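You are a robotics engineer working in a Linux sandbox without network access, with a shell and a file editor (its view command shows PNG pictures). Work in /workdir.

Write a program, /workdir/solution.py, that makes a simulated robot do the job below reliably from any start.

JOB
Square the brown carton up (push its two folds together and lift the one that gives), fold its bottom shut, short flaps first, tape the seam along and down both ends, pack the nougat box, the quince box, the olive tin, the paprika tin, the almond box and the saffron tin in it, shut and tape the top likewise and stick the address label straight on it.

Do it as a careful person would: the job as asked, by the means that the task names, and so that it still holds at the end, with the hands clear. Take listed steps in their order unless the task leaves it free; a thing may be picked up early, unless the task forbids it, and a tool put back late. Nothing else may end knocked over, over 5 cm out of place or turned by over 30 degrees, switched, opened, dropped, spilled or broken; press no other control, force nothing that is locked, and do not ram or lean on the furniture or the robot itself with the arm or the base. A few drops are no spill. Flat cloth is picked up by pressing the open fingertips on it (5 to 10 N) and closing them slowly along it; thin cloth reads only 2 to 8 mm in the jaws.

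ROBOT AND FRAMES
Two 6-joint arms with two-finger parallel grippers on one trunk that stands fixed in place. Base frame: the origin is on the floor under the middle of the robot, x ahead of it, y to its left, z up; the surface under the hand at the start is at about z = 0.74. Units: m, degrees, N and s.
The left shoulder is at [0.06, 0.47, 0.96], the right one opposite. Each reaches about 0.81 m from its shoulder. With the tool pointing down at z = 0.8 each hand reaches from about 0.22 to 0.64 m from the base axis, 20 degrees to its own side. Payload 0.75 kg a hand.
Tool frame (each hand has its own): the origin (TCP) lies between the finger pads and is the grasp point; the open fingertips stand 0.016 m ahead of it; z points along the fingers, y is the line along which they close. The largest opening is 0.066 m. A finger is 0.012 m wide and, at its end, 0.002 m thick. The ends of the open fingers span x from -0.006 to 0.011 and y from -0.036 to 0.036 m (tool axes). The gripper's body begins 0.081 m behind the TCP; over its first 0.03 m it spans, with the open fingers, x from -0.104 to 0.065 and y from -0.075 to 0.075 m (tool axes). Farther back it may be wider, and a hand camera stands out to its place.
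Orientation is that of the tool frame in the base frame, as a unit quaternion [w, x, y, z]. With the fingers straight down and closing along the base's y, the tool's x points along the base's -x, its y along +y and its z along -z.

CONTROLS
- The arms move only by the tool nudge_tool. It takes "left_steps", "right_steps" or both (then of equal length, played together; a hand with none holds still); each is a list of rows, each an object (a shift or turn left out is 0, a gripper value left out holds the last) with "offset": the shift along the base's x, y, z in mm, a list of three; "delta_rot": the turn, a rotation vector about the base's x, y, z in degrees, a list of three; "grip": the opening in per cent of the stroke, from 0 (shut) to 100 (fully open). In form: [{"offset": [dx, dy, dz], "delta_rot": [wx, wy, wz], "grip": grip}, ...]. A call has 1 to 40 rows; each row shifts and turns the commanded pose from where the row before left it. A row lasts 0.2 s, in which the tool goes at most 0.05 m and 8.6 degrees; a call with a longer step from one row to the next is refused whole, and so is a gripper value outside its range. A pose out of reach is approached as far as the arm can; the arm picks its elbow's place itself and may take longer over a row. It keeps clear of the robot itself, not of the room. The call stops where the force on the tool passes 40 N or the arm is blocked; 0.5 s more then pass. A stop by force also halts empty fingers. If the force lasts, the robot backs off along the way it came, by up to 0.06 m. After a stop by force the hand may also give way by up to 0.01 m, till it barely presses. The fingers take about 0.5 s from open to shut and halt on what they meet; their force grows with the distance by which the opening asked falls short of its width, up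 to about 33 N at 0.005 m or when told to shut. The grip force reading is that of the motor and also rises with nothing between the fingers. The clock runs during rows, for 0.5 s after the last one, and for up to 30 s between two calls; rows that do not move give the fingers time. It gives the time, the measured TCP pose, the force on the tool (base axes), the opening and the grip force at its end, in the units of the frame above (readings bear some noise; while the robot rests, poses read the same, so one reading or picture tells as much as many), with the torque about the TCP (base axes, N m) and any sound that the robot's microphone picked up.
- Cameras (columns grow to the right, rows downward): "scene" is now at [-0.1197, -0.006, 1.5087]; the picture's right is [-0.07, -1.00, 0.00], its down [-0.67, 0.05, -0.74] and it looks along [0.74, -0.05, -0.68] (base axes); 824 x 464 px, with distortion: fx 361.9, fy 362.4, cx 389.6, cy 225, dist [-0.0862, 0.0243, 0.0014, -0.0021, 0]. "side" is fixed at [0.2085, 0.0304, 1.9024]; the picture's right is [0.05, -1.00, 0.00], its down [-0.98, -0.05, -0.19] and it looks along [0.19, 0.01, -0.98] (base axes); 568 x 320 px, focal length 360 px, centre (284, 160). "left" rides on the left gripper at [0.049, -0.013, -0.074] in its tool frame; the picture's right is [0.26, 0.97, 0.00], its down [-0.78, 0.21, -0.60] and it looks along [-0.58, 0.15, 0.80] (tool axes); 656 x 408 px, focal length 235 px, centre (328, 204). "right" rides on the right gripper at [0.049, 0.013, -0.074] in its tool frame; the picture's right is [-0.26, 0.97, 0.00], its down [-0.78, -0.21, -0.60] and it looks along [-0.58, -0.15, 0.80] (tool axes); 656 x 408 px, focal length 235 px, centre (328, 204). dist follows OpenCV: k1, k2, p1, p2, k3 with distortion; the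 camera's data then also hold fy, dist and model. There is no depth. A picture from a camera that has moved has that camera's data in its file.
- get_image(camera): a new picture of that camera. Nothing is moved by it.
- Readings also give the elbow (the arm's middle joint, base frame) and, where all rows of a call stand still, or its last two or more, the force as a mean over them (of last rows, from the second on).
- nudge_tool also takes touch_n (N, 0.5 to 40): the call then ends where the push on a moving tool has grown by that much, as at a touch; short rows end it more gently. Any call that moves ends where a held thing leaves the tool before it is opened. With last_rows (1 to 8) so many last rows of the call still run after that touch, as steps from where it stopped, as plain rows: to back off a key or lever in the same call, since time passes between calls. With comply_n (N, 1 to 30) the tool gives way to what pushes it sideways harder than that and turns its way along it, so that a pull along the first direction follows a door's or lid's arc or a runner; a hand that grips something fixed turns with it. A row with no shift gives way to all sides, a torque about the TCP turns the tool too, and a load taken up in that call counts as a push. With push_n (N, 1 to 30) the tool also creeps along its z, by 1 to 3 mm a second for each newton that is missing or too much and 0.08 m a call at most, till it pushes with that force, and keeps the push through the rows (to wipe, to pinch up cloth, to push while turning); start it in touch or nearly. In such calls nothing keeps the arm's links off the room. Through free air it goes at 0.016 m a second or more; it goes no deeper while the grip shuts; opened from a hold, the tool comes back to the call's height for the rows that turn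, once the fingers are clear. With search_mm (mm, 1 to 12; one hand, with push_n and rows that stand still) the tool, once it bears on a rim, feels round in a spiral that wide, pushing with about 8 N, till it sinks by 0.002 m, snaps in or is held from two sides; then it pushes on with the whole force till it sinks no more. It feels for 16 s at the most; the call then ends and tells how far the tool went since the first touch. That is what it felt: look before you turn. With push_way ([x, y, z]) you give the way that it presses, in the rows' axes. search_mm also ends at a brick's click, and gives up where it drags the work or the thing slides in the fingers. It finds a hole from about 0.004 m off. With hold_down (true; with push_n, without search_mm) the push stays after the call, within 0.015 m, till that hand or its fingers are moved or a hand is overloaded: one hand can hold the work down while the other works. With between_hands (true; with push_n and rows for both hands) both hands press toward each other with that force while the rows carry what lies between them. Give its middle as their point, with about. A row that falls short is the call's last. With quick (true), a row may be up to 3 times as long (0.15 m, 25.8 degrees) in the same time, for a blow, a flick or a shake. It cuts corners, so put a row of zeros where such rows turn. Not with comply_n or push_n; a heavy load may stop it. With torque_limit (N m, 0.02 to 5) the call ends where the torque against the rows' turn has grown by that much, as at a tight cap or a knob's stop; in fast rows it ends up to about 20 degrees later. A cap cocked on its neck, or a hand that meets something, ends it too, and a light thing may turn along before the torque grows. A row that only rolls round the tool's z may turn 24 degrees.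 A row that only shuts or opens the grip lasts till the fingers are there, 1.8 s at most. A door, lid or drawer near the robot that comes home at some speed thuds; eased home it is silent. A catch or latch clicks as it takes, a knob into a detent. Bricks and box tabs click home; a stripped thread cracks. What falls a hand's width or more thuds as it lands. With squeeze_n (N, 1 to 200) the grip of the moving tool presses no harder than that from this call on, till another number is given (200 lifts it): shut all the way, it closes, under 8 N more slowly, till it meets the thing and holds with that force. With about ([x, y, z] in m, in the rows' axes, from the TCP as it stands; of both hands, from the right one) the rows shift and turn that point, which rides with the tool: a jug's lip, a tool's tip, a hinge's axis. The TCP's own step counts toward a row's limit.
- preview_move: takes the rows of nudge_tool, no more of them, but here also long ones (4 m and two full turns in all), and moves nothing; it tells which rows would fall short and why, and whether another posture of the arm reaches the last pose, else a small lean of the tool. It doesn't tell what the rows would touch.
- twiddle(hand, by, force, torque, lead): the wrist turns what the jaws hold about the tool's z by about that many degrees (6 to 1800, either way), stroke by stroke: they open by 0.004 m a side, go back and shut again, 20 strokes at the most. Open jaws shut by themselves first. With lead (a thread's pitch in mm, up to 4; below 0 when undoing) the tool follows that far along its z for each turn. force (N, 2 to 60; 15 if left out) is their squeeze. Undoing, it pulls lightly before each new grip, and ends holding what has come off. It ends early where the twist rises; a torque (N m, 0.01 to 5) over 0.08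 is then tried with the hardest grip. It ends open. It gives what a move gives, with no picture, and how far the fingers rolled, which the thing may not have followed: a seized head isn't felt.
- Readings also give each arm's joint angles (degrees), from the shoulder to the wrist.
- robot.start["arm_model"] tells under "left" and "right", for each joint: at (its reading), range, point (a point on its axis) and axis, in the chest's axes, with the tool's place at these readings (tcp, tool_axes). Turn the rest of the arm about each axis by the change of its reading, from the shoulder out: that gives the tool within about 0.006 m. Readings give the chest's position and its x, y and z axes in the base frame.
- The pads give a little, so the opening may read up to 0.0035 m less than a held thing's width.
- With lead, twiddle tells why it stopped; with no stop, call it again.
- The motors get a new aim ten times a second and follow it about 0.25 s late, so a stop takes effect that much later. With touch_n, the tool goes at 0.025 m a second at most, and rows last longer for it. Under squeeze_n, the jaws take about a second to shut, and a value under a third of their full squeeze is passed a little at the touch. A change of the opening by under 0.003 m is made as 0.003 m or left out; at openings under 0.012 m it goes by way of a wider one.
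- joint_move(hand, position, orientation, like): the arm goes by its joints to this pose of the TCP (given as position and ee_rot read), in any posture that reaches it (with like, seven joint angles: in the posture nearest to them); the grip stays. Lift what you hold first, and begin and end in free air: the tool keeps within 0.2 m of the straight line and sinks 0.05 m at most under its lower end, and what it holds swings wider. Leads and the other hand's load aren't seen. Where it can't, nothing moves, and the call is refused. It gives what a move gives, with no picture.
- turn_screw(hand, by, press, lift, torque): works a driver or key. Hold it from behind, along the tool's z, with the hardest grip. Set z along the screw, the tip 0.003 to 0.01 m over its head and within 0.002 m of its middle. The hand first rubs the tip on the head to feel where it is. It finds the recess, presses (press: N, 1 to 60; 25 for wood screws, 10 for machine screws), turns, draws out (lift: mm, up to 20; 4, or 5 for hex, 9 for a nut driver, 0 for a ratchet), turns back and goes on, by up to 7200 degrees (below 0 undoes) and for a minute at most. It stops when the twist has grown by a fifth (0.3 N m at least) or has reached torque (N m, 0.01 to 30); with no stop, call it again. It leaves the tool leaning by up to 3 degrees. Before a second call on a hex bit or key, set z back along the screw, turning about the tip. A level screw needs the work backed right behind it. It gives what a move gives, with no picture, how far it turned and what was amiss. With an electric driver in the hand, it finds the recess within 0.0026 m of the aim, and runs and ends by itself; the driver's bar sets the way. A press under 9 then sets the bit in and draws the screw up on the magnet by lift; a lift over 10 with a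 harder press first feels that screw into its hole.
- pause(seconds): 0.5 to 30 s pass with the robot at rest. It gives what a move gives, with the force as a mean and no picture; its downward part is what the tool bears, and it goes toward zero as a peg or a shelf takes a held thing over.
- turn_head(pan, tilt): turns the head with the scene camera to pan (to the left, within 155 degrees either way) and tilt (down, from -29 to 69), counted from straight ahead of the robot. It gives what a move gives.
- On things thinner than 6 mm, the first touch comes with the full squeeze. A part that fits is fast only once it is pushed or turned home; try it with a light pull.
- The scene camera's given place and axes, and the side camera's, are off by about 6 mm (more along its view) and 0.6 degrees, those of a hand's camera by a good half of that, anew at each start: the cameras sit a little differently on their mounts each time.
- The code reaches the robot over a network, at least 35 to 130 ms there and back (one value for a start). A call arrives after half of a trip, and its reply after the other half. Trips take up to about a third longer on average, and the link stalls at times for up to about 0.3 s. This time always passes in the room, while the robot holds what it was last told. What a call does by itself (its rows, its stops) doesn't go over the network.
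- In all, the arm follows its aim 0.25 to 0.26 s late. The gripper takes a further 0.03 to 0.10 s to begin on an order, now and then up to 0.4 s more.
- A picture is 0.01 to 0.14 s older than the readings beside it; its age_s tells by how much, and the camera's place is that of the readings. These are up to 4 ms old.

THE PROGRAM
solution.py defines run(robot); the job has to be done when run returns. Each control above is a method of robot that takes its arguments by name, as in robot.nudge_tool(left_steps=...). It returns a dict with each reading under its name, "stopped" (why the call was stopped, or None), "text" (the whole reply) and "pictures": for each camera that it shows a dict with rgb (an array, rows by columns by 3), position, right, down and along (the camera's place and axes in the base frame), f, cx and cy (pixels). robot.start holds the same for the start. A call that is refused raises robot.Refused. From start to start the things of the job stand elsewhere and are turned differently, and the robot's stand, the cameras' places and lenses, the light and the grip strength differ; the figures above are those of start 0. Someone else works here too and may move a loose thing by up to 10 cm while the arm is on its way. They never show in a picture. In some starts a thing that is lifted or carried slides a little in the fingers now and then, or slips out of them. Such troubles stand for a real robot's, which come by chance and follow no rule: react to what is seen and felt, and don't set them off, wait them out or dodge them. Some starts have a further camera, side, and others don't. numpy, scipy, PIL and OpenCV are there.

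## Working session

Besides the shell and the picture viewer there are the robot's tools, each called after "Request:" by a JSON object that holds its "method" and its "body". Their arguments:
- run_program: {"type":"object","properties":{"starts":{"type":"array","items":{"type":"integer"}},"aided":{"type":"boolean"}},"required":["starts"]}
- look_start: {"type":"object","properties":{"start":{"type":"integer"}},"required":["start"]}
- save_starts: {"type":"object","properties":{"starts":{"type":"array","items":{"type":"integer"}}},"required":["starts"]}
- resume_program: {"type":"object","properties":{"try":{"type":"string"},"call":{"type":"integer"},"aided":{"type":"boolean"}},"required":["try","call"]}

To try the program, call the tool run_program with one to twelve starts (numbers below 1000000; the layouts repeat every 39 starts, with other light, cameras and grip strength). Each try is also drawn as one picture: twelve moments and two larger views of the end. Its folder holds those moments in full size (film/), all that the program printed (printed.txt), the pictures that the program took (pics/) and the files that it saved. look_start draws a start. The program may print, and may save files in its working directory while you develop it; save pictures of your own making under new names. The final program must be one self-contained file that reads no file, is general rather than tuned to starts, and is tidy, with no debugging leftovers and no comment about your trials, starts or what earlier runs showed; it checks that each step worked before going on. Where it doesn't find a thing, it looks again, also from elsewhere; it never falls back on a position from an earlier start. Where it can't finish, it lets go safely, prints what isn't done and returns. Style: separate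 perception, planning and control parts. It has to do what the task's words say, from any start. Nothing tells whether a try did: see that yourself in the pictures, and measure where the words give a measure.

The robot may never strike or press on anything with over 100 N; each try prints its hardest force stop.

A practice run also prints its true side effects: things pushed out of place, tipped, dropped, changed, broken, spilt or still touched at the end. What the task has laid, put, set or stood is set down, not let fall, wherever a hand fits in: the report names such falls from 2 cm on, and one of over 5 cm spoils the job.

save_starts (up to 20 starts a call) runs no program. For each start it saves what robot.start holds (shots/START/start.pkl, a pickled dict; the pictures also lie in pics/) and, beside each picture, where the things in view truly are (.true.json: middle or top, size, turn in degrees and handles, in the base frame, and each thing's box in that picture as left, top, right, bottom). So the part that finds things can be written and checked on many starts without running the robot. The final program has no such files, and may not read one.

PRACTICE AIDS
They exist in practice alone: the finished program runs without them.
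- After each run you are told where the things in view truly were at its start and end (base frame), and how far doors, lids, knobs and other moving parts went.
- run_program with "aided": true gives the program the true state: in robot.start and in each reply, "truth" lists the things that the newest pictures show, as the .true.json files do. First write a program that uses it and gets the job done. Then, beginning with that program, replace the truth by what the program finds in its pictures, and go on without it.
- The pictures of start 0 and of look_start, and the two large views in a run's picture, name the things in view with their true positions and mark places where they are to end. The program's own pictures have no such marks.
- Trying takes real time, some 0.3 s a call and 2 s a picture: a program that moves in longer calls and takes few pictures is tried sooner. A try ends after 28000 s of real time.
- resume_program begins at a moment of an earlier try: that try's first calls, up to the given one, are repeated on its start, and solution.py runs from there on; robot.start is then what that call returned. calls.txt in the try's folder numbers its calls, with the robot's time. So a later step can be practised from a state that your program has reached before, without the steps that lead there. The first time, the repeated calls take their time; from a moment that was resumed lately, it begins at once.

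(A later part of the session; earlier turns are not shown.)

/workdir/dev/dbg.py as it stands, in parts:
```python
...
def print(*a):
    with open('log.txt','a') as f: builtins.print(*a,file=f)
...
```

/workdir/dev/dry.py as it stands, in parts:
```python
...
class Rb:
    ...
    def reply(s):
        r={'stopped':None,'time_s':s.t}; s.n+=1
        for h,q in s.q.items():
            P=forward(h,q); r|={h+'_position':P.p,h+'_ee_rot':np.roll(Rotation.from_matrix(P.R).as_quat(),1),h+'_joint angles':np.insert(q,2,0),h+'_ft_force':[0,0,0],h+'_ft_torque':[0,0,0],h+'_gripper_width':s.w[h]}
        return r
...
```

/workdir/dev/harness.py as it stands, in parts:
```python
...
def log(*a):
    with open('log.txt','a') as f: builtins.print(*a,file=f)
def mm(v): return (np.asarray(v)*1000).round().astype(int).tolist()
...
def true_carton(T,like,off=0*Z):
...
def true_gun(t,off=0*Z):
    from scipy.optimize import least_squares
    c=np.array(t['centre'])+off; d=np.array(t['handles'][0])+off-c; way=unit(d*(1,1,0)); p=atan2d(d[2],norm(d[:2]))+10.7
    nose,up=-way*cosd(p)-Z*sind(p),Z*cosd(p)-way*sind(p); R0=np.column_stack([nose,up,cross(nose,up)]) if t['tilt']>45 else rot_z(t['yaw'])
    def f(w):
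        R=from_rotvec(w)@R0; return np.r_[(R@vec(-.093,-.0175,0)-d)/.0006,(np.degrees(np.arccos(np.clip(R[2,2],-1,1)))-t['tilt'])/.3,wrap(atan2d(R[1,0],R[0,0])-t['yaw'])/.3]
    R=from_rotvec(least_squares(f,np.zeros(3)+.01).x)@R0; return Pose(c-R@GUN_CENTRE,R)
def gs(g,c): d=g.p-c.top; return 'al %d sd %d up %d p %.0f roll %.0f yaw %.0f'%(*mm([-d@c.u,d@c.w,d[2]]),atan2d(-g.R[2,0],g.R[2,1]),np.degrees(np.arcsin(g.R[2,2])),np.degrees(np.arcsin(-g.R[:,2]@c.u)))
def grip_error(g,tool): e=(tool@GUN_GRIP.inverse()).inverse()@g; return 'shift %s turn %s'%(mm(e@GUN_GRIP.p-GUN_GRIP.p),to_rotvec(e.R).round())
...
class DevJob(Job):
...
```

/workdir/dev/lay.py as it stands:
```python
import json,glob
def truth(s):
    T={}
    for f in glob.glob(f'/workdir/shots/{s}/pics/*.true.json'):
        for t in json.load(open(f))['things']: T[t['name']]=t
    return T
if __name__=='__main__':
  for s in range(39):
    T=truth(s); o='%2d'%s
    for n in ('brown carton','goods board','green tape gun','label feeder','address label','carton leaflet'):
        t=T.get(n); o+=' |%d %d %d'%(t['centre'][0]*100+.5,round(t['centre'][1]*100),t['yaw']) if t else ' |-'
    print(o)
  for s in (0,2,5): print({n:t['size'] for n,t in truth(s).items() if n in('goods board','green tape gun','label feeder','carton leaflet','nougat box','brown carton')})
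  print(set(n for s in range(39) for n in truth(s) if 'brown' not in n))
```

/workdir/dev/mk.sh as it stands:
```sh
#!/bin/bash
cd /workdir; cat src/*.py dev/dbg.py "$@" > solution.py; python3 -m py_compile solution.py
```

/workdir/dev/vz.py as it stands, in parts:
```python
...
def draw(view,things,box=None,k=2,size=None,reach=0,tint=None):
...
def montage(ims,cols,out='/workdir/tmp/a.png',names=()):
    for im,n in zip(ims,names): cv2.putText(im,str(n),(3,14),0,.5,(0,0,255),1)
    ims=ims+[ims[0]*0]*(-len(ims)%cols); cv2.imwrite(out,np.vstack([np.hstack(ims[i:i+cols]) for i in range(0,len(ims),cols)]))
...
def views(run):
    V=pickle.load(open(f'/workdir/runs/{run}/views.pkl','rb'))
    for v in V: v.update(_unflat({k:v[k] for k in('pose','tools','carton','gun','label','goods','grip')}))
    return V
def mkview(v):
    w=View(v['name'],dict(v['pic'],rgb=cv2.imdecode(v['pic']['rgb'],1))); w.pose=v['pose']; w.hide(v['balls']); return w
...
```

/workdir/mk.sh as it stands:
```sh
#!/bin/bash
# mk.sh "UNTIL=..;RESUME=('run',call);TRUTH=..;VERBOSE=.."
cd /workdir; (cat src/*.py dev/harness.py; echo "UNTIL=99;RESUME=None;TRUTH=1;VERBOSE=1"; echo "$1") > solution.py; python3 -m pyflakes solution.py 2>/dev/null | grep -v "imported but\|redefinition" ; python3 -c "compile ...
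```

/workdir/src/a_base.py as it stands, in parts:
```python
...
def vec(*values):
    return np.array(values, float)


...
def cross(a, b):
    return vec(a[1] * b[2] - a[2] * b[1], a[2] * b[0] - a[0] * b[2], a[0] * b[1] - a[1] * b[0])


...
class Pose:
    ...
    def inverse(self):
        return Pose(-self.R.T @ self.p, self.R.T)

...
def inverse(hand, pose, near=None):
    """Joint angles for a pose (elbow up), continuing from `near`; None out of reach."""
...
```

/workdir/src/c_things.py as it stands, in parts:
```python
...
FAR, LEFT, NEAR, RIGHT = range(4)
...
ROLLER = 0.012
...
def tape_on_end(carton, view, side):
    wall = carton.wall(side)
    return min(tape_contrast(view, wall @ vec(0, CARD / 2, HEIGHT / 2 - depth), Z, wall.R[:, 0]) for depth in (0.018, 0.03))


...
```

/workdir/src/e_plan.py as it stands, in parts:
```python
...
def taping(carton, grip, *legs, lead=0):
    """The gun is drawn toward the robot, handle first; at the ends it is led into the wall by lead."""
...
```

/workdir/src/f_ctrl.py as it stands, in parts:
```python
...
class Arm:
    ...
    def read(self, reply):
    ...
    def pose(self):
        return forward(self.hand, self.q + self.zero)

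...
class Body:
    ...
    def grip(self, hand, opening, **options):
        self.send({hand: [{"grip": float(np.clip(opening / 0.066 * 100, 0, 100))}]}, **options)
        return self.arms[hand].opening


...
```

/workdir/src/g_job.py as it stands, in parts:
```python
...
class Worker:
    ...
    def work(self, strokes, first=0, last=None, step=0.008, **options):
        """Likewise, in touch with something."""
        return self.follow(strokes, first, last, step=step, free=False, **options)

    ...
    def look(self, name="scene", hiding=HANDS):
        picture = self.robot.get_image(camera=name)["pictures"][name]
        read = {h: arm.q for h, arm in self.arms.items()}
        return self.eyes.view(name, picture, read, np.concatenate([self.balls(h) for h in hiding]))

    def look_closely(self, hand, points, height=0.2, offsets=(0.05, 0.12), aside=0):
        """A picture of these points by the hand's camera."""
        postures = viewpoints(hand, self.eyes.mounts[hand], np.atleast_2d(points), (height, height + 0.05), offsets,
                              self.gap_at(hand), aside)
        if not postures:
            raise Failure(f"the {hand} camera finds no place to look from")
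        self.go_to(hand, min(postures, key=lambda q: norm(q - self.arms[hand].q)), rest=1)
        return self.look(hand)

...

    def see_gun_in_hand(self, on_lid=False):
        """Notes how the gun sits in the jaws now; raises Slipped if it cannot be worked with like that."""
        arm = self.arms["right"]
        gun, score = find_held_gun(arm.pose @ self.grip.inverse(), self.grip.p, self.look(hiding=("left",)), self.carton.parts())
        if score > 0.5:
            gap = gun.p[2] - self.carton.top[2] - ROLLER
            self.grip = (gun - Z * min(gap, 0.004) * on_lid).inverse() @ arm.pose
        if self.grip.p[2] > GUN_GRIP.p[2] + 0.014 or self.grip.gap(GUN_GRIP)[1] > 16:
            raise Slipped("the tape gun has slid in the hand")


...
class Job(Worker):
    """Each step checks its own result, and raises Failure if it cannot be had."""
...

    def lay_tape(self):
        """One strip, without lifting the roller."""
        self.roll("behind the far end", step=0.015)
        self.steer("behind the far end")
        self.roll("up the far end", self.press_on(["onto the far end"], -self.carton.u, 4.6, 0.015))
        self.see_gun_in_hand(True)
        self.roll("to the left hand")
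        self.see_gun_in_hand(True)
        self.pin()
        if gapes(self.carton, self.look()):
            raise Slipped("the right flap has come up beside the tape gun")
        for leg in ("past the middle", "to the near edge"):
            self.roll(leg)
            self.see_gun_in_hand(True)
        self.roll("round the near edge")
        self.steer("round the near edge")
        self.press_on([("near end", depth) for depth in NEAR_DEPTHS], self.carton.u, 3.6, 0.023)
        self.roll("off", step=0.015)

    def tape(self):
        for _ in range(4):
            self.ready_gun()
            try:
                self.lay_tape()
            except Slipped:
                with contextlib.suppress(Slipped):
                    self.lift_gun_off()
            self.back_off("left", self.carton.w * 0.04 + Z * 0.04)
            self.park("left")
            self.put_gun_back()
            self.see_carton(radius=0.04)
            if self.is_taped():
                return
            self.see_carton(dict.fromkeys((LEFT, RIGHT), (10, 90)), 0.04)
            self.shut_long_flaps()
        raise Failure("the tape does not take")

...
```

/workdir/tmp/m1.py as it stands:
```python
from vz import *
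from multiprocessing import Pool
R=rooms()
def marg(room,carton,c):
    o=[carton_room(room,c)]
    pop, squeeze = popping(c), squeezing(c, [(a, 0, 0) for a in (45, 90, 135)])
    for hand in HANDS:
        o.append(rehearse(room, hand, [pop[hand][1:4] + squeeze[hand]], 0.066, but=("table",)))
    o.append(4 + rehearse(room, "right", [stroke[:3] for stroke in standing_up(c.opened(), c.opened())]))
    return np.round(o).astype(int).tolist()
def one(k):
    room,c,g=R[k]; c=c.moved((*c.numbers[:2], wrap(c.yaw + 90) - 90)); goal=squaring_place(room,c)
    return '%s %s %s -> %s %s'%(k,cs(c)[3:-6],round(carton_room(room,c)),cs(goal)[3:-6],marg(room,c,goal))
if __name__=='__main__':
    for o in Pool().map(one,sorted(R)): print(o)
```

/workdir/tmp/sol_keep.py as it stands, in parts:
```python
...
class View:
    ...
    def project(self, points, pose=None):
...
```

```bash
cd /workdir && export PYTHONPATH=dev:tmp:$PYTHONPATH OMP_NUM_THREADS=1; cat tmp/u3.py; grep -n "taped\|far \|lift off" runs/113_start172/log.txt | cut -c1-160; sed -n '/== taping the top/,$p' runs/113_start227/log.txt | cut -c1-220
```

```text
from vz import *
import sys
ims=[];N=[]
for v in views(sys.argv[1]):
    if not eval(sys.argv[2],{'n':v['n'],'by':v['by'],'name':v['name']}): continue
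    w=mkview(v); w.clear[:]=1; c=v['carton']; p=w.project(c.top); r=110 if v['name']=='scene' else 200
    g=v['T'].get('green tape gun'); g=g and true_gun(g,v['off'])
    print(v['n'],v['name'],v['by'][0],g and g.p[2]>.79 and gs(g,c)+' | est '+gs(v['tools']['right']@v['grip'].inverse(),c))
    ims.append(draw(w,[],np.r_[p-(r,r),p+(r,r*.9)] if v['name']=='scene' else (100,0,556,408),size=(330,315))); N.append(v['n'])
montage(ims,min(4,len(ims)),names=N)
11:   far 9:2.5 14:3.3 15:4.1 w22.3
14:  taped False lid 0.20 near 0.23 far 0.00
25:   far 9:2.8 14:3.7 15:3.9 w22.7
26:  taped False lid 0.19 near 0.22 far 0.00
31:   far 9:3.3 13:3.9 w22.7
32:  taped False lid 0.20 near 0.22 far 0.00
37:   far 9:2.1 14:3.7 15:4.0 w21.8
66:   far 9:2.4 14:3.2 15:3.2 w22.1
70:  taped False lid 0.26 near 0.08 far 0.04
75:   far 9:2.7 14:3.1 15:3.3 w22.5
== taping the top call 405 t811
  !425 t839 send stopped in row 3 (right hand): the force on the tool passed its limit at 40  [-3.1, 2.7, 5.2] [1.2, 1.3, -1.7]
   far 9:1.1 14:3.3 15:3.2 w22.7
  tape 473 ? up [376, -28] y35 c91.4 [90, 89, 90, 89]
  taped False lid 0.18 near 0.23 far 0.00
  tape 478 ? up [375, -28] y35 c92.0 [90, 67, 90, 89]
  line_up 481 up [377, -27] y35 c90.3 [90, 90, 90, 90] !!VISION up [374, -28] y35 c92.7 [90, 67, 90, 88]
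   abreast 490 l 0.9/-1 0.9/-1 0.9/-1 0.9/-2 z 2 2
   span True [2, -3] c90.3 90 90
Traceback (most recent call last):
  File "solution.py", line 2181, in work
    return self.follow(strokes, first, last, step=step, free=False, **options)
           
  File "solution.py", line 2168, in follow
    return self.carrying(self.body.move({h: [pose for pose, _ in s] for h, s in stops.items()},
                         
  File "solution.py", line 1988, in move
    return self.play({h: self.arms[h].joints_along(poses[h]) for h in paths}, loads, **options)
                         
  File "solution.py", line 1920, in joints_along
    raise Failure(f"the {self.hand} arm does not reach {pose.p.round(3)}")
<run_path>.Failure: the right arm does not reach [0.5 0.  1. ]

cpu 56
```

```bash
cd /workdir && sed -n '/^GUN_GRIP/,/^STOWAGE/p;/^def label_pinch/,/^def rehearse/p' src/e_plan.py
```

```text
GUN_GRIP = Pose(vec(-0.179, 0.0325, -0.004), rot_y(-42) @ DOWN)
GUN_WEIGHT, GUN_MIDDLE = 2.8, vec(-0.12, 0.049, 0)
GUN_SAG = 0.007  # how much lower it hangs than the joints tell


def gun_stop(gun, grip, force=0 * Z):
    """The stop that has the gun at this pose, carried, and exerting this force with its roller."""
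    tool = gun @ grip
    return tool, wrench(Z * GUN_WEIGHT, gun @ GUN_MIDDLE - tool.p) + wrench(force, gun.p - tool.p)


def fetching_gun(gun, grip):
    """The gun is gripped at stop 2; backward, this puts it down."""
    tool = gun @ grip
    return [stop(tool - tool.R[:, 2] * 0.06 + Z * 0.03), stop(tool - tool.R[:, 2] * 0.035), stop(tool)] + [
        gun_stop(gun + Z * height, grip) for height in (0.003, 0.02, 0.1)]


NEAR_DEPTHS = (20, 31, 42, 53, 62)

# The roller's middle along the seam and above the lid; the way it is led into an end and its push
# on the lid; the gun's pitch, and its slew, which keeps the side plate off the far edge.
TAPING = {
    "over the far end": [(-0.135, 0.03, 0, 0, 62, 5)],
    "behind the far end": [(-0.139, 0, 0, 0, 68, 8), (-0.136, -0.04, 0, 0, 75, 10)],
    "onto the far end": [(-0.125, -0.04, 1, 0, 75, 10)],
    "up the far end": [(-0.125, -0.024, 1, 0, 73, 9), (-0.123, -0.004, 1, 0, 70, 5), (-0.12, 0.011, 1, 0, 68, 2),
                       (-0.112, 0.017, 0.8, 0, 67, 1), (-0.103, 0.016, 0.5, 0, 66, 0), (-0.092, 0.01, 0, 4.5, 66, 0)],
    "to the left hand": [(-0.046, 0.01, 0, 4.5, 66, 0)],
    "past the middle": [(0.035, 0.01, 0, 4.5, 56, 0)],
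    "to the near edge": [(0.09, 0.01, 0, 4, 44, 0)],
    "round the near edge": [(0.11, 0.01, 0, 3.5, 40, 0), (0.121, 0.007, 0, 2, 38, 0), (0.127, -0.002, 0, 1, 37, 0),
                            (0.128, -0.019, 0, 0, 35, 0)],
    **{("near end", depth): [(0.121, -depth / 1000, -1, 0, 35, 0)] for depth in NEAR_DEPTHS},
    "off": [(0.135, -0.05, 0, 0, 38, 0), (0.142, -0.02, 0, 0, 42, -3), (0.14, 0.02, 0, 0, 45, -8), (0.135, 0.06, 0, 0, 48, -10)],
}


def taping(carton, grip, *legs, lead=0):
    """The gun is drawn toward the robot, handle first; at the ends it is led into the wall by lead."""
    way, stroke = -carton.u, []
    for along, above, into, down, pitch, slew in (row for leg in legs for row in TAPING[leg]):
        pitch += np.degrees(max(into * lead - 0.006, 0) / 0.18)  # the handle stays back, and the side plate with it
        nose, up = -way * cosd(pitch) - Z * sind(pitch), Z * cosd(pitch) - way * sind(pitch)
        gun = Pose(carton.top + way * (along + into * lead) + Z * above, rot_z(-slew) @ np.column_stack([nose, up, cross(nose, up)]))
        stroke.append(gun_stop(gun, grip, (0.25 * way - Z) * down))
    return stroke


STOWAGE = {  # its spot, along and across the carton; where along its length it is gripped
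def label_pinch(skew):
    """Where fingers that come at this angle to its length hold the label: at its free end, or at a corner of that."""
    return vec(-0.034, -0.019 * np.sign(skew) * (abs(skew) > 35), 0)


def peeling(label):
    """Ways to pinch the label and peel it off; it is pinched at stop 2. Steeper fingers would squeeze it out."""
    way, strokes = label.pose.R[:, 0], []
    for skew, pitch, side in itertools.product((0, 14, -14, 60, 75, -75), (35, 25), (1, -1)):
        coming = rot_z(skew) @ way
        tool = at_tips(label.pose @ label_pinch(skew), frame(leaning(coming, 90 - pitch), y=side * Z))
        strokes.append([stop(tool + offset) for offset in (Z * 0.04 - coming * 0.022, Z * 0.001 - coming * 0.022, 0 * Z,
                                                           way * 0.023 + Z * 0.057, way * 0.023 + Z * 0.1)])
    return strokes


LABEL_ASIDE = -0.034


def laying(carton, side, skew=0):
    """Ways to lay the label along the seam, its hanging end first; the fingers draw out after stop 5."""
    pinch, way, strokes = label_pinch(skew), heading(carton.yaw + skew), []
    held = carton.top + carton.w * LABEL_ASIDE + rot_z(carton.yaw) @ pinch + Z * 0.003
    lever = np.abs(heading(skew)) @ (LABEL / 2 + np.abs(pinch))
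    for pitch in (25, 34, 43):
        poses = [at_tips(held + (way * (1 - cosd(a)) + Z * sind(a)) * lever, frame(leaning(way, 90 - pitch), y=side * Z))
                 for a in np.linspace(pitch + 5, 0, 4)]
        strokes.append([stop(p) for p in (poses[0] + Z * 0.07, poses[0] + Z * 0.015, *poses,
                                          poses[-1] - way * 0.04 + Z * 0.004, poses[-1] - way * 0.06 + Z * 0.06)])
    return strokes


def dabbing(carton, along):
    """The left fingertips press the label on, so far from its middle."""
    pose = on_lid(carton, -along, LABEL_ASIDE, 0, 35)
    return [stop(pose + Z * 0.04), stop(pose + Z * 0.008), stop(pose), stop(pose, -Z * 5), stop(pose + Z * 0.02)]


# ======================================================================================
# Planning: where to work
# ======================================================================================

def rehearse(room, hand, strokes, opening=0.03, flips=(False,), but=(), load=None):
```

```bash
cd /workdir && export PYTHONPATH=dev:tmp:$PYTHONPATH OMP_NUM_THREADS=1; cat > tmp/s2.py <<'EOF'
from vz import *
import sys,re
for run in sys.argv[1:]:
    V=views(run); L=open(f'runs/{run}/log.txt').read().split('\n'); F=[l.strip()[4:] for l in L if l.startswith('   far ')]; k=0
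    for i,v in enumerate(V):
        if v['by'][:1]==['see_gun_in_hand'] and v['by'][2]=='lay_tape' and V[i-1]['by'][2]=='steer':
            p=V[i-1]; c=p['carton']; tc=None
            for q in V[i-1:i-12:-1]:
                tc=tc or q['name']=='scene' and true_carton(q['T'],c,q['off'])
            tc=tc or c
            S=[]
            for q,g in ((p,v['grip']),(v,V[i+1]['grip'])):
                t=q['T'].get('green tape gun'); S+=[t and gs(true_gun(t,q['off']),tc),gs(q['tools']['right']@g.inverse(),c)]
            far=None
            for q in V[i:i+14]:
                if q['by'][0]=='look_closely' and q['by'][1]=='is_taped': far=tape_on_end(q['carton'],mkview(q),FAR); break
            sh=lambda s:s and re.sub(r'(al|sd|up|p|roll|yaw) ','',s)
            print(run[2:3]+run[9:],p['n'],c.stance[:2],'%.2f'%far if far is not None else None,F[k] if k<len(F) else '','|T',sh(S[0]),'|E',sh(S[1]),'|T',sh(S[2]),'|E',sh(S[3])); k+=1
EOF
python3 tmp/s2.py $(ls runs | grep "^11[23]_") | sed 's/ -0/ 0/g'
```

```text
2152 200 on 0.28 9:4.1 w22.4 |T -135 1 -40 75 0 9 |E -138 -2 -41 74 0 11 |T -91 6 12 66 -2 -2 |E -94 6 12 66 -3 0
2152 481 up 0.26 9:3.9 w22.4 |T -137 -1 -38 75 0 10 |E -139 -4 -39 74 0 9 |T -89 8 12 67 -2 0 |E -95 6 12 66 -3 0
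2161 170 on 0.41 9:3.4 12:4.3 w21.9 |T -132 -4 -42 76 1 8 |E -133 -3 -43 75 0 10 |T -95 0 12 65 0 -1 |E -95 2 12 65 -1 1
2161 441 up 0.33 9:3.2 13:4.3 w21.8 |T -135 -2 -41 75 1 9 |E -137 -1 -42 75 0 11 |T -94 0 12 65 0 0 |E -97 0 12 65 -1 1
2170 162 on 0.25 9:3.0 14:4.7 w21.9 |T -134 -3 -44 76 1 8 |E -135 -1 -41 75 0 10 |T -98 6 13 65 -2 -2 |E -98 8 12 64 -3 0
2170 444 up 0.00 9:1.9 14:3.2 15:3.9 w21.9 |T -137 4 -32 74 -1 11 |E -138 3 -32 75 -1 10 |T -92 1 12 65 0 -1 |E -96 1 12 64 -1 1
2170 547 up 0.28 9:4.6 w21.9 |T -134 -4 -40 75 1 10 |E -135 -3 -39 75 1 11 |T -90 -3 12 66 0 0 |E -94 -3 12 65 0 1
2171 190 on 0.30 9:3.6 12:4.8 w22.5 |T -134 -2 -40 75 0 10 |E -135 -2 -40 75 0 10 |T -94 8 13 65 -3 -1 |E -96 8 12 64 -3 0
2171 485 up 0.25 9:2.7 14:3.9 w21.8 |T -135 -5 -42 75 1 9 |E -136 -3 -41 75 0 11 |T -97 -2 13 65 0 0 |E -95 1 12 66 -1 1
2172 304 on 0.28 9:3.2 13:4.8 w22.5 |T -137 -3 -40 75 0 8 |E -136 0 -37 74 -1 10 |T -97 0 12 66 -1 -2 |E -94 3 12 66 -1 1
2178 166 on 0.31 9:3.2 13:4.1 w22.1 |T -134 -4 -43 76 1 9 |E -137 -2 -39 74 0 10 |T -99 9 13 64 -3 -1 |E -98 11 14 63 -3 0
2178 457 up 0.23 9:3.3 13:3.6 15:3.8 w21.8 |T -135 -5 -45 75 1 10 |E -137 -5 -43 75 1 9 |T -99 2 13 64 -1 -1 |E -99 4 12 64 -2 1
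2179 194 on 0.40 9:4.3 w22.4 |T -139 -2 -42 74 0 9 |E -138 -3 -41 74 0 10 |T -94 -2 12 66 0 -2 |E -95 -1 12 65 -1 1
2180 187 on 0.20 9:3.3 13:5.0 w22.1 |T -135 -1 -44 75 0 7 |E -135 2 -43 75 -1 10 |T -94 5 12 66 -2 -2 |E -95 8 12 65 -2 0
2180 458 up 0.27 9:3.1 13:4.3 w21.8 |T -137 -4 -46 75 1 8 |E -136 -4 -42 74 1 9 |T -99 0 13 65 0 -2 |E -97 1 12 65 0 1
2181 196 on 0.52 9:3.8 11:4.6 w22.4 |T -134 -1 -42 75 0 9 |E -134 2 -38 75 -1 10 |T -94 7 13 65 -2 -1 |E -96 9 12 64 -3 0
2181 493 up 0.40 9:2.9 14:4.5 w22.4 |T -133 -2 -43 76 0 9 |E -134 1 -40 75 -1 10 |T -95 0 13 65 0 -1 |E -95 2 12 65 0 1
2183 179 on 0.32 9:4.8 w21.9 |T -130 0 -41 77 0 9 |E -139 -3 -38 74 1 9 |T -91 2 13 67 -1 0 |E -92 5 12 67 -2 2
2183 439 up 0.32 9:3.2 13:4.3 w21.9 |T -135 -4 -43 75 0 10 |E -134 -3 -41 75 0 10 |T -97 -1 13 65 0 -1 |E -97 1 12 64 0 1
2184 155 on 0.44 9:3.5 12:4.7 w22.6 |T -133 -2 -37 76 0 9 |E -136 -2 -39 75 -1 10 |T -95 4 13 65 -2 -1 |E -99 3 12 65 -3 0
2184 466 up 0.01 9:3.1 13:3.7 15:3.4 w22.7 |T -135 -2 -36 75 1 8 |E -138 -3 -37 74 0 11 |T -91 19 14 65 -6 -1 |E -97 17 12 65 -6 -1
2184 557 up 0.34 9:3.3 13:3.2 15:3.5 w22.6 |T -132 -2 -39 76 0 12 |E -134 -2 -41 75 0 11 |T -90 19 14 65 -6 0 |E -94 18 12 65 -6 -1
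2185 191 on 0.41 9:2.7 14:5.4 w22.6 |T -137 -4 -48 75 0 7 |E -136 -1 -45 75 -1 10 |T -96 2 13 65 -2 -2 |E -96 7 16 64 -3 1
2185 481 up 0.22 9:2.8 14:4.4 w21.8 |T -139 -5 -46 75 1 8 |E -138 -5 -43 74 1 9 |T -98 -2 12 65 0 -2 |E -93 1 15 66 0 1
3172 236 on 0.00 9:2.5 14:3.3 15:4.1 w22.3 |T -137 -5 -40 75 0 8 |E -135 0 -38 75 0 10 |T -98 6 13 65 -2 -2 |E -95 10 13 64 -2 0
3172 357 on 0.00 9:2.8 14:3.7 15:3.9 w22.7 |T -135 -5 -39 76 0 10 |E -133 -2 -39 75 0 10 |T -98 8 13 64 -4 -1 |E -98 11 12 64 -4 0
3172 437 on 0.00 9:3.3 13:3.9 w22.7 |T -138 -5 -42 75 0 9 |E -139 -2 -41 74 0 9 |T -97 15 13 66 -7 2 |E -97 17 12 65 -6 -1
3172 521 on 0.24 9:2.1 14:3.7 15:4.0 w21.8 |T -138 -6 -42 76 0 10 |E -134 -1 -41 75 0 11 |T -99 -5 12 65 0 0 |E -94 1 12 65 0 1
3172 869 up 0.04 9:2.4 14:3.2 15:3.2 w22.1 |T -137 -6 -40 75 1 10 |E -134 -1 -39 75 1 10 |T -98 6 13 65 -2 0 |E -97 9 14 64 -2 0
3172 953 up 0.05 9:2.7 14:3.1 15:3.3 w22.5 |T -135 -2 -40 76 0 8 |E -133 2 -40 76 -1 10 |T -97 5 13 65 -2 -1 |E -96 7 12 65 -2 0
3179 165 on 0.40 9:3.1 13:4.8 w21.8 |T -136 -3 -44 75 0 10 |E -136 -3 -43 75 0 10 |T -96 3 12 65 -1 -2 |E -95 5 12 65 -2 1
3179 469 up 0.27 9:2.6 14:4.1 w21.8 |T -133 -1 -43 76 0 8 |E -135 0 -41 75 0 10 |T -94 -2 12 66 0 -1 |E -94 1 12 65 0 1
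3195 311 on 0.42 9:3.1 13:4.7 w21.9 |T -133 -3 -44 76 1 9 |E -134 0 -42 75 0 10 |T -97 1 13 65 0 0 |E -98 1 12 64 0 2
3195 631 up 0.29 9:2.7 14:4.5 w21.9 |T -135 -2 -41 75 1 8 |E -136 -2 -41 75 0 10 |T -94 0 12 65 0 -1 |E -94 1 12 65 -1 0
3196 168 on 0.38 9:2.6 14:3.9 w21.8 |T -137 -3 -46 75 0 10 |E -137 -2 -44 75 0 10 |T -96 -1 13 65 0 0 |E -97 0 12 65 0 1
3196 473 up 0.36 9:2.6 14:3.7 15:3.9 w21.8 |T -137 -5 -43 75 1 8 |E -138 -3 -42 75 0 10 |T -94 -6 11 65 1 -2 |E -95 -3 12 65 0 1
3197 269 on 0.32 9:2.6 14:4.0 w21.6 |T -136 -3 -41 75 1 8 |E -136 -1 -38 74 1 10 |T -95 0 12 65 0 -2 |E -94 4 12 65 -1 1
3197 543 up 0.20 9:4.3 w21.8 |T -135 -5 -43 75 1 7 |E -139 -2 -41 74 1 8 |T -93 3 12 66 -1 -1 |E -94 8 12 65 -2 1
3199 154 on 0.39 9:3.7 12:3.8 14:4.8 w21.9 |T -133 -1 -40 76 0 10 |E -137 -2 -38 75 0 10 |T -96 3 13 65 -1 -1 |E -95 4 12 65 -2 1
3199 465 up 0.31 9:2.3 14:4.0 w21.8 |T -135 -5 -45 75 0 7 |E -137 -3 -44 75 -1 9 |T -96 -2 13 65 1 -2 |E -97 -1 12 64 0 0
3226 183 on 0.47 9:3.8 11:4.5 w22.0 |T -134 2 -38 75 1 8 |E -137 2 -38 74 0 10 |T -90 5 12 66 0 -2 |E -93 5 12 65 -1 1
3226 484 up 0.24 9:4.5 w21.6 |T -130 2 -35 76 1 8 |E -136 1 -37 74 0 9 |T -91 3 12 66 0 0 |E -93 3 12 66 -1 1
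3227 163 on 0.21 9:3.6 12:3.8 w22.0 |T -138 -6 -44 74 1 8 |E -136 -3 -44 75 0 10 |T -95 4 13 65 -1 -2 |E -99 6 12 64 -2 0
3227 424 up 0.00 9:1.1 14:3.3 15:3.2 w22.7 |T -134 -3 -40 75 0 9 |E -137 -4 -40 74 0 9 |T -94 31 15 65 -11 -2 |E -98 31 12 64 -11 -3
3228 197 on 0.27 9:4.5 w22.2 |T -134 -4 -38 75 1 9 |E -139 -5 -40 74 1 9 |T -92 7 13 66 -3 2 |E -97 6 12 65 -3 1
3228 485 up 0.18 9:4.5 w21.7 |T -134 -2 -42 75 0 11 |E -136 -2 -44 75 1 10 |T -88 1 12 67 -1 0 |E -93 1 12 66 -1 1
3229 256 on 0.35 9:3.3 13:5.0 w22.4 |T -135 -2 -38 74 0 9 |E -136 -1 -39 74 -1 10 |T -93 -1 12 66 0 -1 |E -96 0 12 65 -1 1
3229 545 up 0.27 9:2.9 14:4.1 w21.9 |T -135 -2 -43 76 0 11 |E -137 0 -43 75 0 10 |T -96 2 13 65 0 -1 |E -97 5 12 65 -1 0
3231 257 on 0.25 9:2.8 14:5.2 w21.8 |T -134 -4 -41 76 1 9 |E -138 -3 -39 74 0 10 |T -98 1 13 64 0 -1 |E -98 3 12 65 -2 1
3231 565 up 0.26 9:3.5 12:4.9 w21.8 |T -133 -3 -41 75 2 8 |E -133 -2 -40 75 1 10 |T -90 0 12 66 1 -2 |E -93 2 12 65 -1 1
3233 237 on 0.31 9:3.0 14:4.9 w21.8 |T -132 -1 -40 76 1 7 |E -134 2 -40 75 0 10 |T -94 -3 12 66 1 -1 |E -97 -2 12 64 0 1
3233 509 up 0.29 9:3.3 13:4.6 w21.8 |T -132 -2 -41 76 1 8 |E -134 -2 -40 75 0 10 |T -93 -1 12 66 0 -1 |E -94 -1 12 65 -1 1
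```

```bash
cd /workdir && export PYTHONPATH=dev:tmp:$PYTHONPATH OMP_NUM_THREADS=1; cat > tmp/s3.py <<'EOF'
from vz import *
import sys
ims=[];N=[]
for run in sys.argv[1:]:
  for v in views(run):
    if v['by'][0]=='look_closely' and v['by'][1]=='is_taped':
        w=mkview(v); w.clear[:]=1; c=v['carton']; p=w.project(c.top+c.u*.109-Z*.025); r=130
        ims.append(draw(w,[],np.r_[p-(r,r*.8),p+(r,r*.8)],size=(330,264))); N.append('%s %d %.2f'%(run[9:],v['n'],tape_on_end(c,w,FAR)))
montage(ims,min(4,len(ims)),names=N)
EOF
python3 tmp/s3.py 113_start172 113_start227
```

```text
(no output)
```

View /workdir/tmp/a.png

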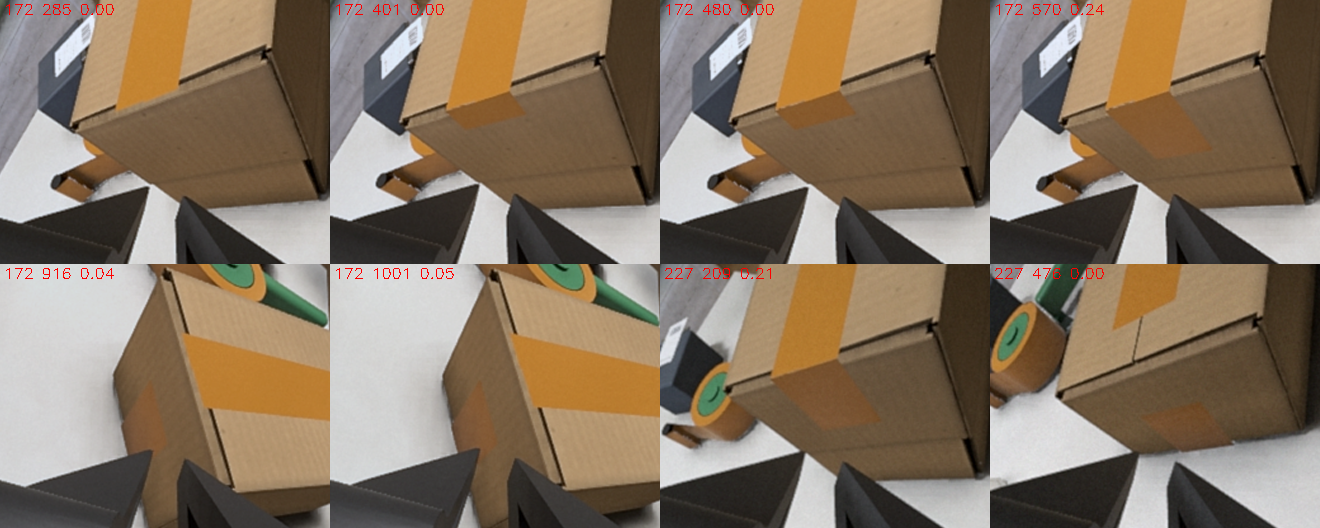

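```bash
cd /workdir && export PYTHONPATH=dev:tmp:$PYTHONPATH OMP_NUM_THREADS=1; sed -n '/^def rate/,/^def most_like/p;/^def on_lid/,/^def turning_over/p;/^def rehearse/,/^def sliding/p;/^def taping_margins/,$p' src/e_plan.py; cat tmp/m4.py; grep -n "JOINT_RANGE\|def joint_margin" -A2 src/a_base.py | head -30
```

```text
def rate(hand, stroke, gap_at, flipped=False):
    """The least margin along a stroke, in degrees and millimetres alike, and its first posture."""
    q = inverse(hand, stroke[0][0])
    postures = [flip(q) if flipped and q is not None else q]
    for pose, _ in stroke[1:]:
        postures.append(None if postures[-1] is None else inverse(hand, pose, postures[-1]))
    if postures[-1] is None:
        return -99.0, None
    joints = min(min(joint_margin(q), abs(q[4]) - 10, q[2] - 30) for q in postures)
    joints -= 25 * (min(map(joint_margin, postures)) < -1.5)
    return min(joints, 1000 * gap_at(postures), *(1000 * platform_gap(pose) for pose, _ in stroke)), postures[0]


def best_stroke(hand, strokes, gap_at, near, flips=(False,), enough=12):
    """The margin, index and first posture of the best of these strokes; earlier ones are preferred."""
    rated = [(*rate(hand, stroke, gap_at, flipped), i) for i, stroke in enumerate(strokes) for flipped in flips]
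    margin, q, i = max(rated, key=lambda r: -99 if r[1] is None else
                       min(r[0], enough) - 0.01 * np.abs(r[1] - near).max() - 3 * r[2] / len(strokes))
    return margin, i, q


def most_like(stroke, strokes):
def on_lid(carton, back, aside, skew, tilt):
    """The left tool's pose with its fingertips on the shut flaps, so far toward the near end and to the left."""
    R = frame(leaning(carton.u * sind(skew) - carton.w * cosd(skew), tilt), x=-Z)
    return at_edge(carton.top - carton.u * back + carton.w * aside, R, FRONT_EDGE)


def flap_arc(carton, angle):
    """From a place on the shut left flap to where that is with the flap at this angle."""
    return 0.0526 * (carton.w * (1 - sind(angle)) + Z * cosd(angle))


def sprung_back(carton):
    """A long flap that was folded shut stands no farther open than this."""
    return 35 if carton.stance == ON_FLAPS else 15


def spanning(carton):
    """The left hand folds its flap shut again and holds both down, a finger on each."""
    pose, first = on_lid(carton, 0.064, 0, 35, 42), sprung_back(carton)
    force = 18 if carton.stance == ON_FLAPS else 22
    return ([stop(pose + flap_arc(carton, first) + Z * 0.02), stop(pose + flap_arc(carton, first + 3))]
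            + [stop(pose + flap_arc(carton, a), -(Z * sind(a) + carton.w * cosd(a)) * (a - first - 10) / 7.5)
               for a in np.linspace(first + 15, 90, 5)]
            + [stop(pose, -Z * (force - 3)), stop(pose, carton.u * 3 - Z * force)])


def pinning(carton):
    """The left hand holds the carton down beside the tape's way."""
    pose = on_lid(carton, 0.04, 0.053, 25, 45)
    return [stop(pose + Z * 0.012), stop(pose + Z * 0.004), stop(pose, -Z * 3), stop(pose, -Z * 15)]


def turning_over(carton, goal):
def rehearse(room, hand, strokes, opening=0.03, flips=(False,), but=(), load=None):
    """The margin of the best of these strokes, the carton and the other arm aside."""
    def gap_at(postures):
        balls = [arm_balls(hand, q, opening, load)[:-12] for q in postures]
        return room.gaps(np.concatenate(balls), ("carton", *but)).min()

    best = -99.0
    for stroke, flipped in itertools.product(strokes, flips):
        best = max(best, rate(hand, stroke, gap_at, flipped)[0])
        if best > 15:
            break
    return best


def carton_room(room, carton):
    """How many millimetres the carton keeps from the other things."""
    corners = np.array([part.corners() for part in carton.parts()])
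    points = np.concatenate([corners, (corners + corners[:, ::-1][:, [3, 2, 1, 0, 7, 6, 5, 4]]) / 2]).reshape(-1, 3)
    return 1000 * room.gaps(np.c_[points, np.zeros(len(points))], ("carton", "table")).min()


def best_place(places, cost, margins, enough=12):
    """The place of least cost, where each of its margins that is not enough costs too."""
    best = (np.inf, None)
    for place in sorted(places, key=cost):
        total = cost(place)
        for margin in margins(place) if total < best[0] else ():
            total += max(enough - margin, 0) ** 2 / 12
            if total >= best[0]:
                break
        best = min(best, (total, place), key=lambda item: item[0])
    return best[1]


def sliding(room, carton, goal):
def taping_margins(room, c):
    yield carton_room(room, c) - 10
    yield rehearse(room, "left", [spanning(c)[::7] + pinning(c)[-1:]], 0.066)
    yield rehearse(room, "right", [taping(c, GUN_GRIP - X * GUN_SAG, *TAPING)], 0.018, but=("gun",), load=GUN_LOAD)
    yield fetching_room(room.gun_home, c)
    for hand in HANDS:
        yield rehearse(room, hand, [stroke[::4] for stroke in closing(c, hand)], 0)
    if c.stance == UPRIGHT:
        yield rehearse(room, "right", [stroke[::2] for stroke in laying(c, 1)], 0.008, (True, False))


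def turning_margins(room, c):
    for hand, stroke in turning_over(Carton(*c.numbers, ON_FLAPS), c).items():
        yield rehearse(room, hand, [stroke[1::4] + stroke[-4:-1]], 0.066 * (hand == "left"), (hand == "left",), ("table",)) + 5


def packing_margins(room, c):
    splayed = c.with_flaps({LEFT: -73, RIGHT: -73})
    yield carton_room(room, splayed) - 10
    for hand in HANDS:
        yield rehearse(room, hand, [overfolding(c, hand)[::4]], 0)
        yield rehearse(room, hand, [splaying(c, hand)[::5]])
        yield rehearse(room, hand, [stroke[::4] for stroke in closing(splayed, hand, RAISED)], 0)
    yield rehearse(room, "right", [stroke[:3] for stroke in clasping(c, c, "right")], 0.048) + 5
    for name in ("nougat box", "olive tin", "almond box"):
        yield rehearse(room, "left", [stowing(name, np.array(GOODS[name][0]) / 2, c, EMPTY)[:4]], 0.05)


def stations(carton):
    grid = itertools.product(np.arange(0.355, 0.45, 0.015), np.arange(-0.135, 0.1, 0.015), (22, 28, 33, 39, 46))
    return [carton.moved(numbers) for numbers in grid]


def taping_station(room, carton):
    """Where the carton is to stand to be shut and taped."""
    def cost(c):
        return 0 if c is carton else 2.5 + 20 * norm(c.middle - carton.middle) + 0.02 * abs(c.yaw - carton.yaw)

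    return best_place([carton] + stations(carton), cost, lambda c: taping_margins(room, c))


def packing_station(room, carton):
    """Where the carton is to be turned over and packed."""
    def cost(c):
        return 60 * norm(c.middle[:2] - (0.38, -0.04)) + 0.15 * abs(c.yaw - 31)

    return best_place(stations(Carton(*carton.numbers, UPRIGHT)), cost,
                      lambda c: itertools.chain(turning_margins(room, c), packing_margins(room, c)))
from m1 import *
def one(k):
    room,c,g=R[k]; o=[]
    for st in (ON_FLAPS,UPRIGHT):
        c=taping_station(room,Carton(.39,0,33,90,st,(85,0,85,0)))
        o.append([round(rate('right',taping(c,GUN_GRIP-X*GUN_SAG,*TAPING,lead=l),lambda P:1)[0]) for l in (0,.015)])
        o.append(np.round(list(taping_margins(room,c))).astype(int).tolist())
    return (o[0][1]<8 or o[2][1]<8 or min(o[1]+o[3])<4) and '%s %s'%(k,o)
if __name__=='__main__':
    for o in Pool().map(one,sorted(R)): o and print(o)
129:JOINT_RANGE = np.array([[-175, 175], [-104, 70], [2, 178], [-175, 175], [-105, 126], [-175, 175]], float)
130-JOINT_SLACK = vec(0, 0, 0, 0, 0, 7)  # a roll that falls so far short does no harm
131-WRIST_TO_TOOL = np.array([[0, 0, 1], [0, 1, 0], [-1, 0, 0]], float)
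--
186:def joint_margin(q):
187-    if q is None:
188-        return -99.0
189:    return float((np.minimum(q - JOINT_RANGE[:, 0], JOINT_RANGE[:, 1] - q) + JOINT_SLACK).min())
190-
191-
```

```bash
cd /workdir && export PYTHONPATH=dev:tmp:$PYTHONPATH OMP_NUM_THREADS=1; cat > dev/extra.py <<'EOF'
def touch(g,c):
    """roller gap (both ends) and plate gap to the far top edge"""
    r=[((g@vec(0,0,z))-c.top)@c.u-.109-ROLLER for z in (-.025,.025)]
    a,b=g@vec(.002,-.008,-.028),g@vec(-.182,.0125,-.028); t=(c.top[2]-.003-a[2])/(b[2]-a[2])
    return 'roller %.1f %.1f plate %.1f'%(r[0]*1000,r[1]*1000,((a+(b-a)*t-c.top)@c.u-.109)*1000)
def probe(s,what):
    s.look(); t=s.seen.get('green tape gun'); c=true_carton(s.seen,s.carton,s.off); a=s.arms['right']; g=t and true_gun(t,s.off)
    F=(s.t6-a.twist)/(cross((a.pose@s.grip.inverse()).p-a.pose.p,-s.carton.u)@a.pose.R[:,2])
    log('    ',s.robot.n,what,'F %.1f w%.1f'%(F,a.opening*1000),g and gs(g,c or s.carton),g and touch(g,c or s.carton),g and grip_error(g,a.pose),c and 'c %s %.1f'%(mm([(c.middle-s.carton.middle)@s.carton.u,(c.middle-s.carton.middle)@s.carton.w]),c.yaw-s.carton.yaw),'sh',mm(a.shortfall))
def roll(s,leg,lead=0,**k):
    if leg=='up the far end':
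        for st in taping(s.carton,s.grip,leg,lead=lead): s.work({'right':[st]}); probe(s,'up')
        return
    Job.roll(s,leg,lead,**k)
    if leg=='onto the far end': probe(s,'lead %.0f'%(lead*1000))
def press_on(s,*a):
    s.t6=s.arms['right'].twist
    if a[0][0]=='onto the far end': probe(s,'free'); log('     q',s.arms['right'].q.round(),'grip force',s.body.reply.get('right_grip_force'))
    return Job.press_on(s,*a)
DevJob.roll=roll; DevJob.press_on=press_on
EOF
./mk.sh "UNTIL=5;RESUME=('113_start172',216);TRUTH=0;VERBOSE=0
$(cat dev/extra.py)"
```

```text
(no output)
```

Request:
{"method": "resume_program", "body": {"try": "113_start172", "call": 216, "aided": true}}

```text
start 172: the program ran to its end; ended at 1057 s after 393 calls; force stops 0; side effects: none; picture: runs/114_start172/film.png
truly, at the start (base frame, m): brown carton middle [0.449, 0.137, 0.742], turned -103.0 degrees; nougat box middle [0.313, 0.413, 0.762], turned 88.0 degrees; brown carton inside top [0.408, 0.147, 0.813], turned -103.0 degrees; quince box middle [0.391, 0.359, 0.767], turned 88.0 degrees; olive tin middle [0.395, 0.463, 0.765], turned 88.0 degrees; paprika tin middle [0.471, 0.346, 0.77], turned 88.0 degrees; almond box middle [0.474, 0.46, 0.768], turned 88.0 degrees; saffron tin middle [0.537, 0.401, 0.762], turned 88.0 degrees; address label middle [0.395, -0.37, 0.815], turned -122.0 degrees; brown carton back bottom flap middle [0.335, 0.021, 0.751], turned to 0.0 degrees (shut 90.0, open 0.0); brown carton back wall middle [0.417, 0.001, 0.751], turned to 178.0 degrees (shut 90.0, open 0.0); brown carton front bottom flap middle [0.368, 0.157, 0.742], turned to 0.0 degrees (shut 90.0, open 0.0); brown carton left bottom flap middle [0.38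, 0.19, 0.748], turned to 0.0 degrees (shut 90.0, open 0.0); brown carton back top flap middle [0.498, -0.018, 0.751], turned to 0.0 degrees (shut 90.0, open 0.0); brown carton left wall middle [0.457, 0.171, 0.748], turned to 2.0 degrees (shut 90.0, open 0.0); goods board middle [0.413, 0.41, 0.745], turned 88.0 degrees
truly, at the end (base frame, m): brown carton middle [0.316, 0.005, 0.859], turned -146.0 degrees; nougat box middle [0.313, 0.413, 0.762], turned 88.0 degrees; brown carton inside top [0.356, -0.054, 0.901], turned -146.0 degrees; quince box middle [0.391, 0.359, 0.767], turned 88.0 degrees; olive tin middle [0.395, 0.463, 0.765], turned 88.0 degrees; paprika tin middle [0.471, 0.346, 0.77], turned 88.0 degrees; almond box middle [0.474, 0.46, 0.768], turned 88.0 degrees; saffron tin middle [0.537, 0.401, 0.762], turned 88.0 degrees; address label middle [0.395, -0.37, 0.815], turned -122.0 degrees; label feeder middle [0.427, -0.39, 0.777], turned -122.0 degrees; goods board middle [0.413, 0.41, 0.745], turned 88.0 degrees; green tape gun middle [0.415, -0.229, 0.769], turned 15.0 degrees; brown carton right bottom flap middle [0.296, -0.095, 0.902], turned to 91.4 degrees (shut 90.0, open 0.0); brown carton right wall middle [0.267, -0.114, 0.859], turned to 89.3 degrees (shut 90.0, open 0.0); brown carton back wall middle [0.395, -0.115, 0.859], turned to 90.7 degrees (shut 90.0, open 0.0); brown carton back bottom flap middle [0.375, -0.085, 0.907], turned to 90.4 degrees (shut 90.0, open 0.0)
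truly, parts that move: brown carton back bottom flap turns from 90 (shut) to 0 (open) degrees: 0 at the start, -8.5 to 90.7 on the way, 90.4 at the end; brown carton back wall turns from 90 (shut) to 0 (open) degrees: 178 at the start, 45 to 178 on the way, 90.7 at the end; brown carton front bottom flap turns from 90 (shut) to 0 (open) degrees: 0 at the start, -1.3 to 90.7 on the way, 90.5 at the end; brown carton left bottom flap turns from 90 (shut) to 0 (open) degrees: 0 at the start, 0 to 138.9 on the way, 91.5 at the end; brown carton back top flap turns from 90 (shut) to 0 (open) degrees: 0 at the start, -2.1 to 3.6 on the way, -0.1 at the end; brown carton left wall turns from 90 (shut) to 0 (open) degrees: 2 at the start, 2 to 135 on the way, 89.3 at the end; brown carton front top flap turns from 90 (shut) to 0 (open) degrees: 0 at the start, -1.8 to 2.8 on the way, 1.9 at the end; brown carton left top flap turns from 90 (shut) to 0 (open) degrees: 0 at the start, 0 to 0 on the way, 0 at the end
```

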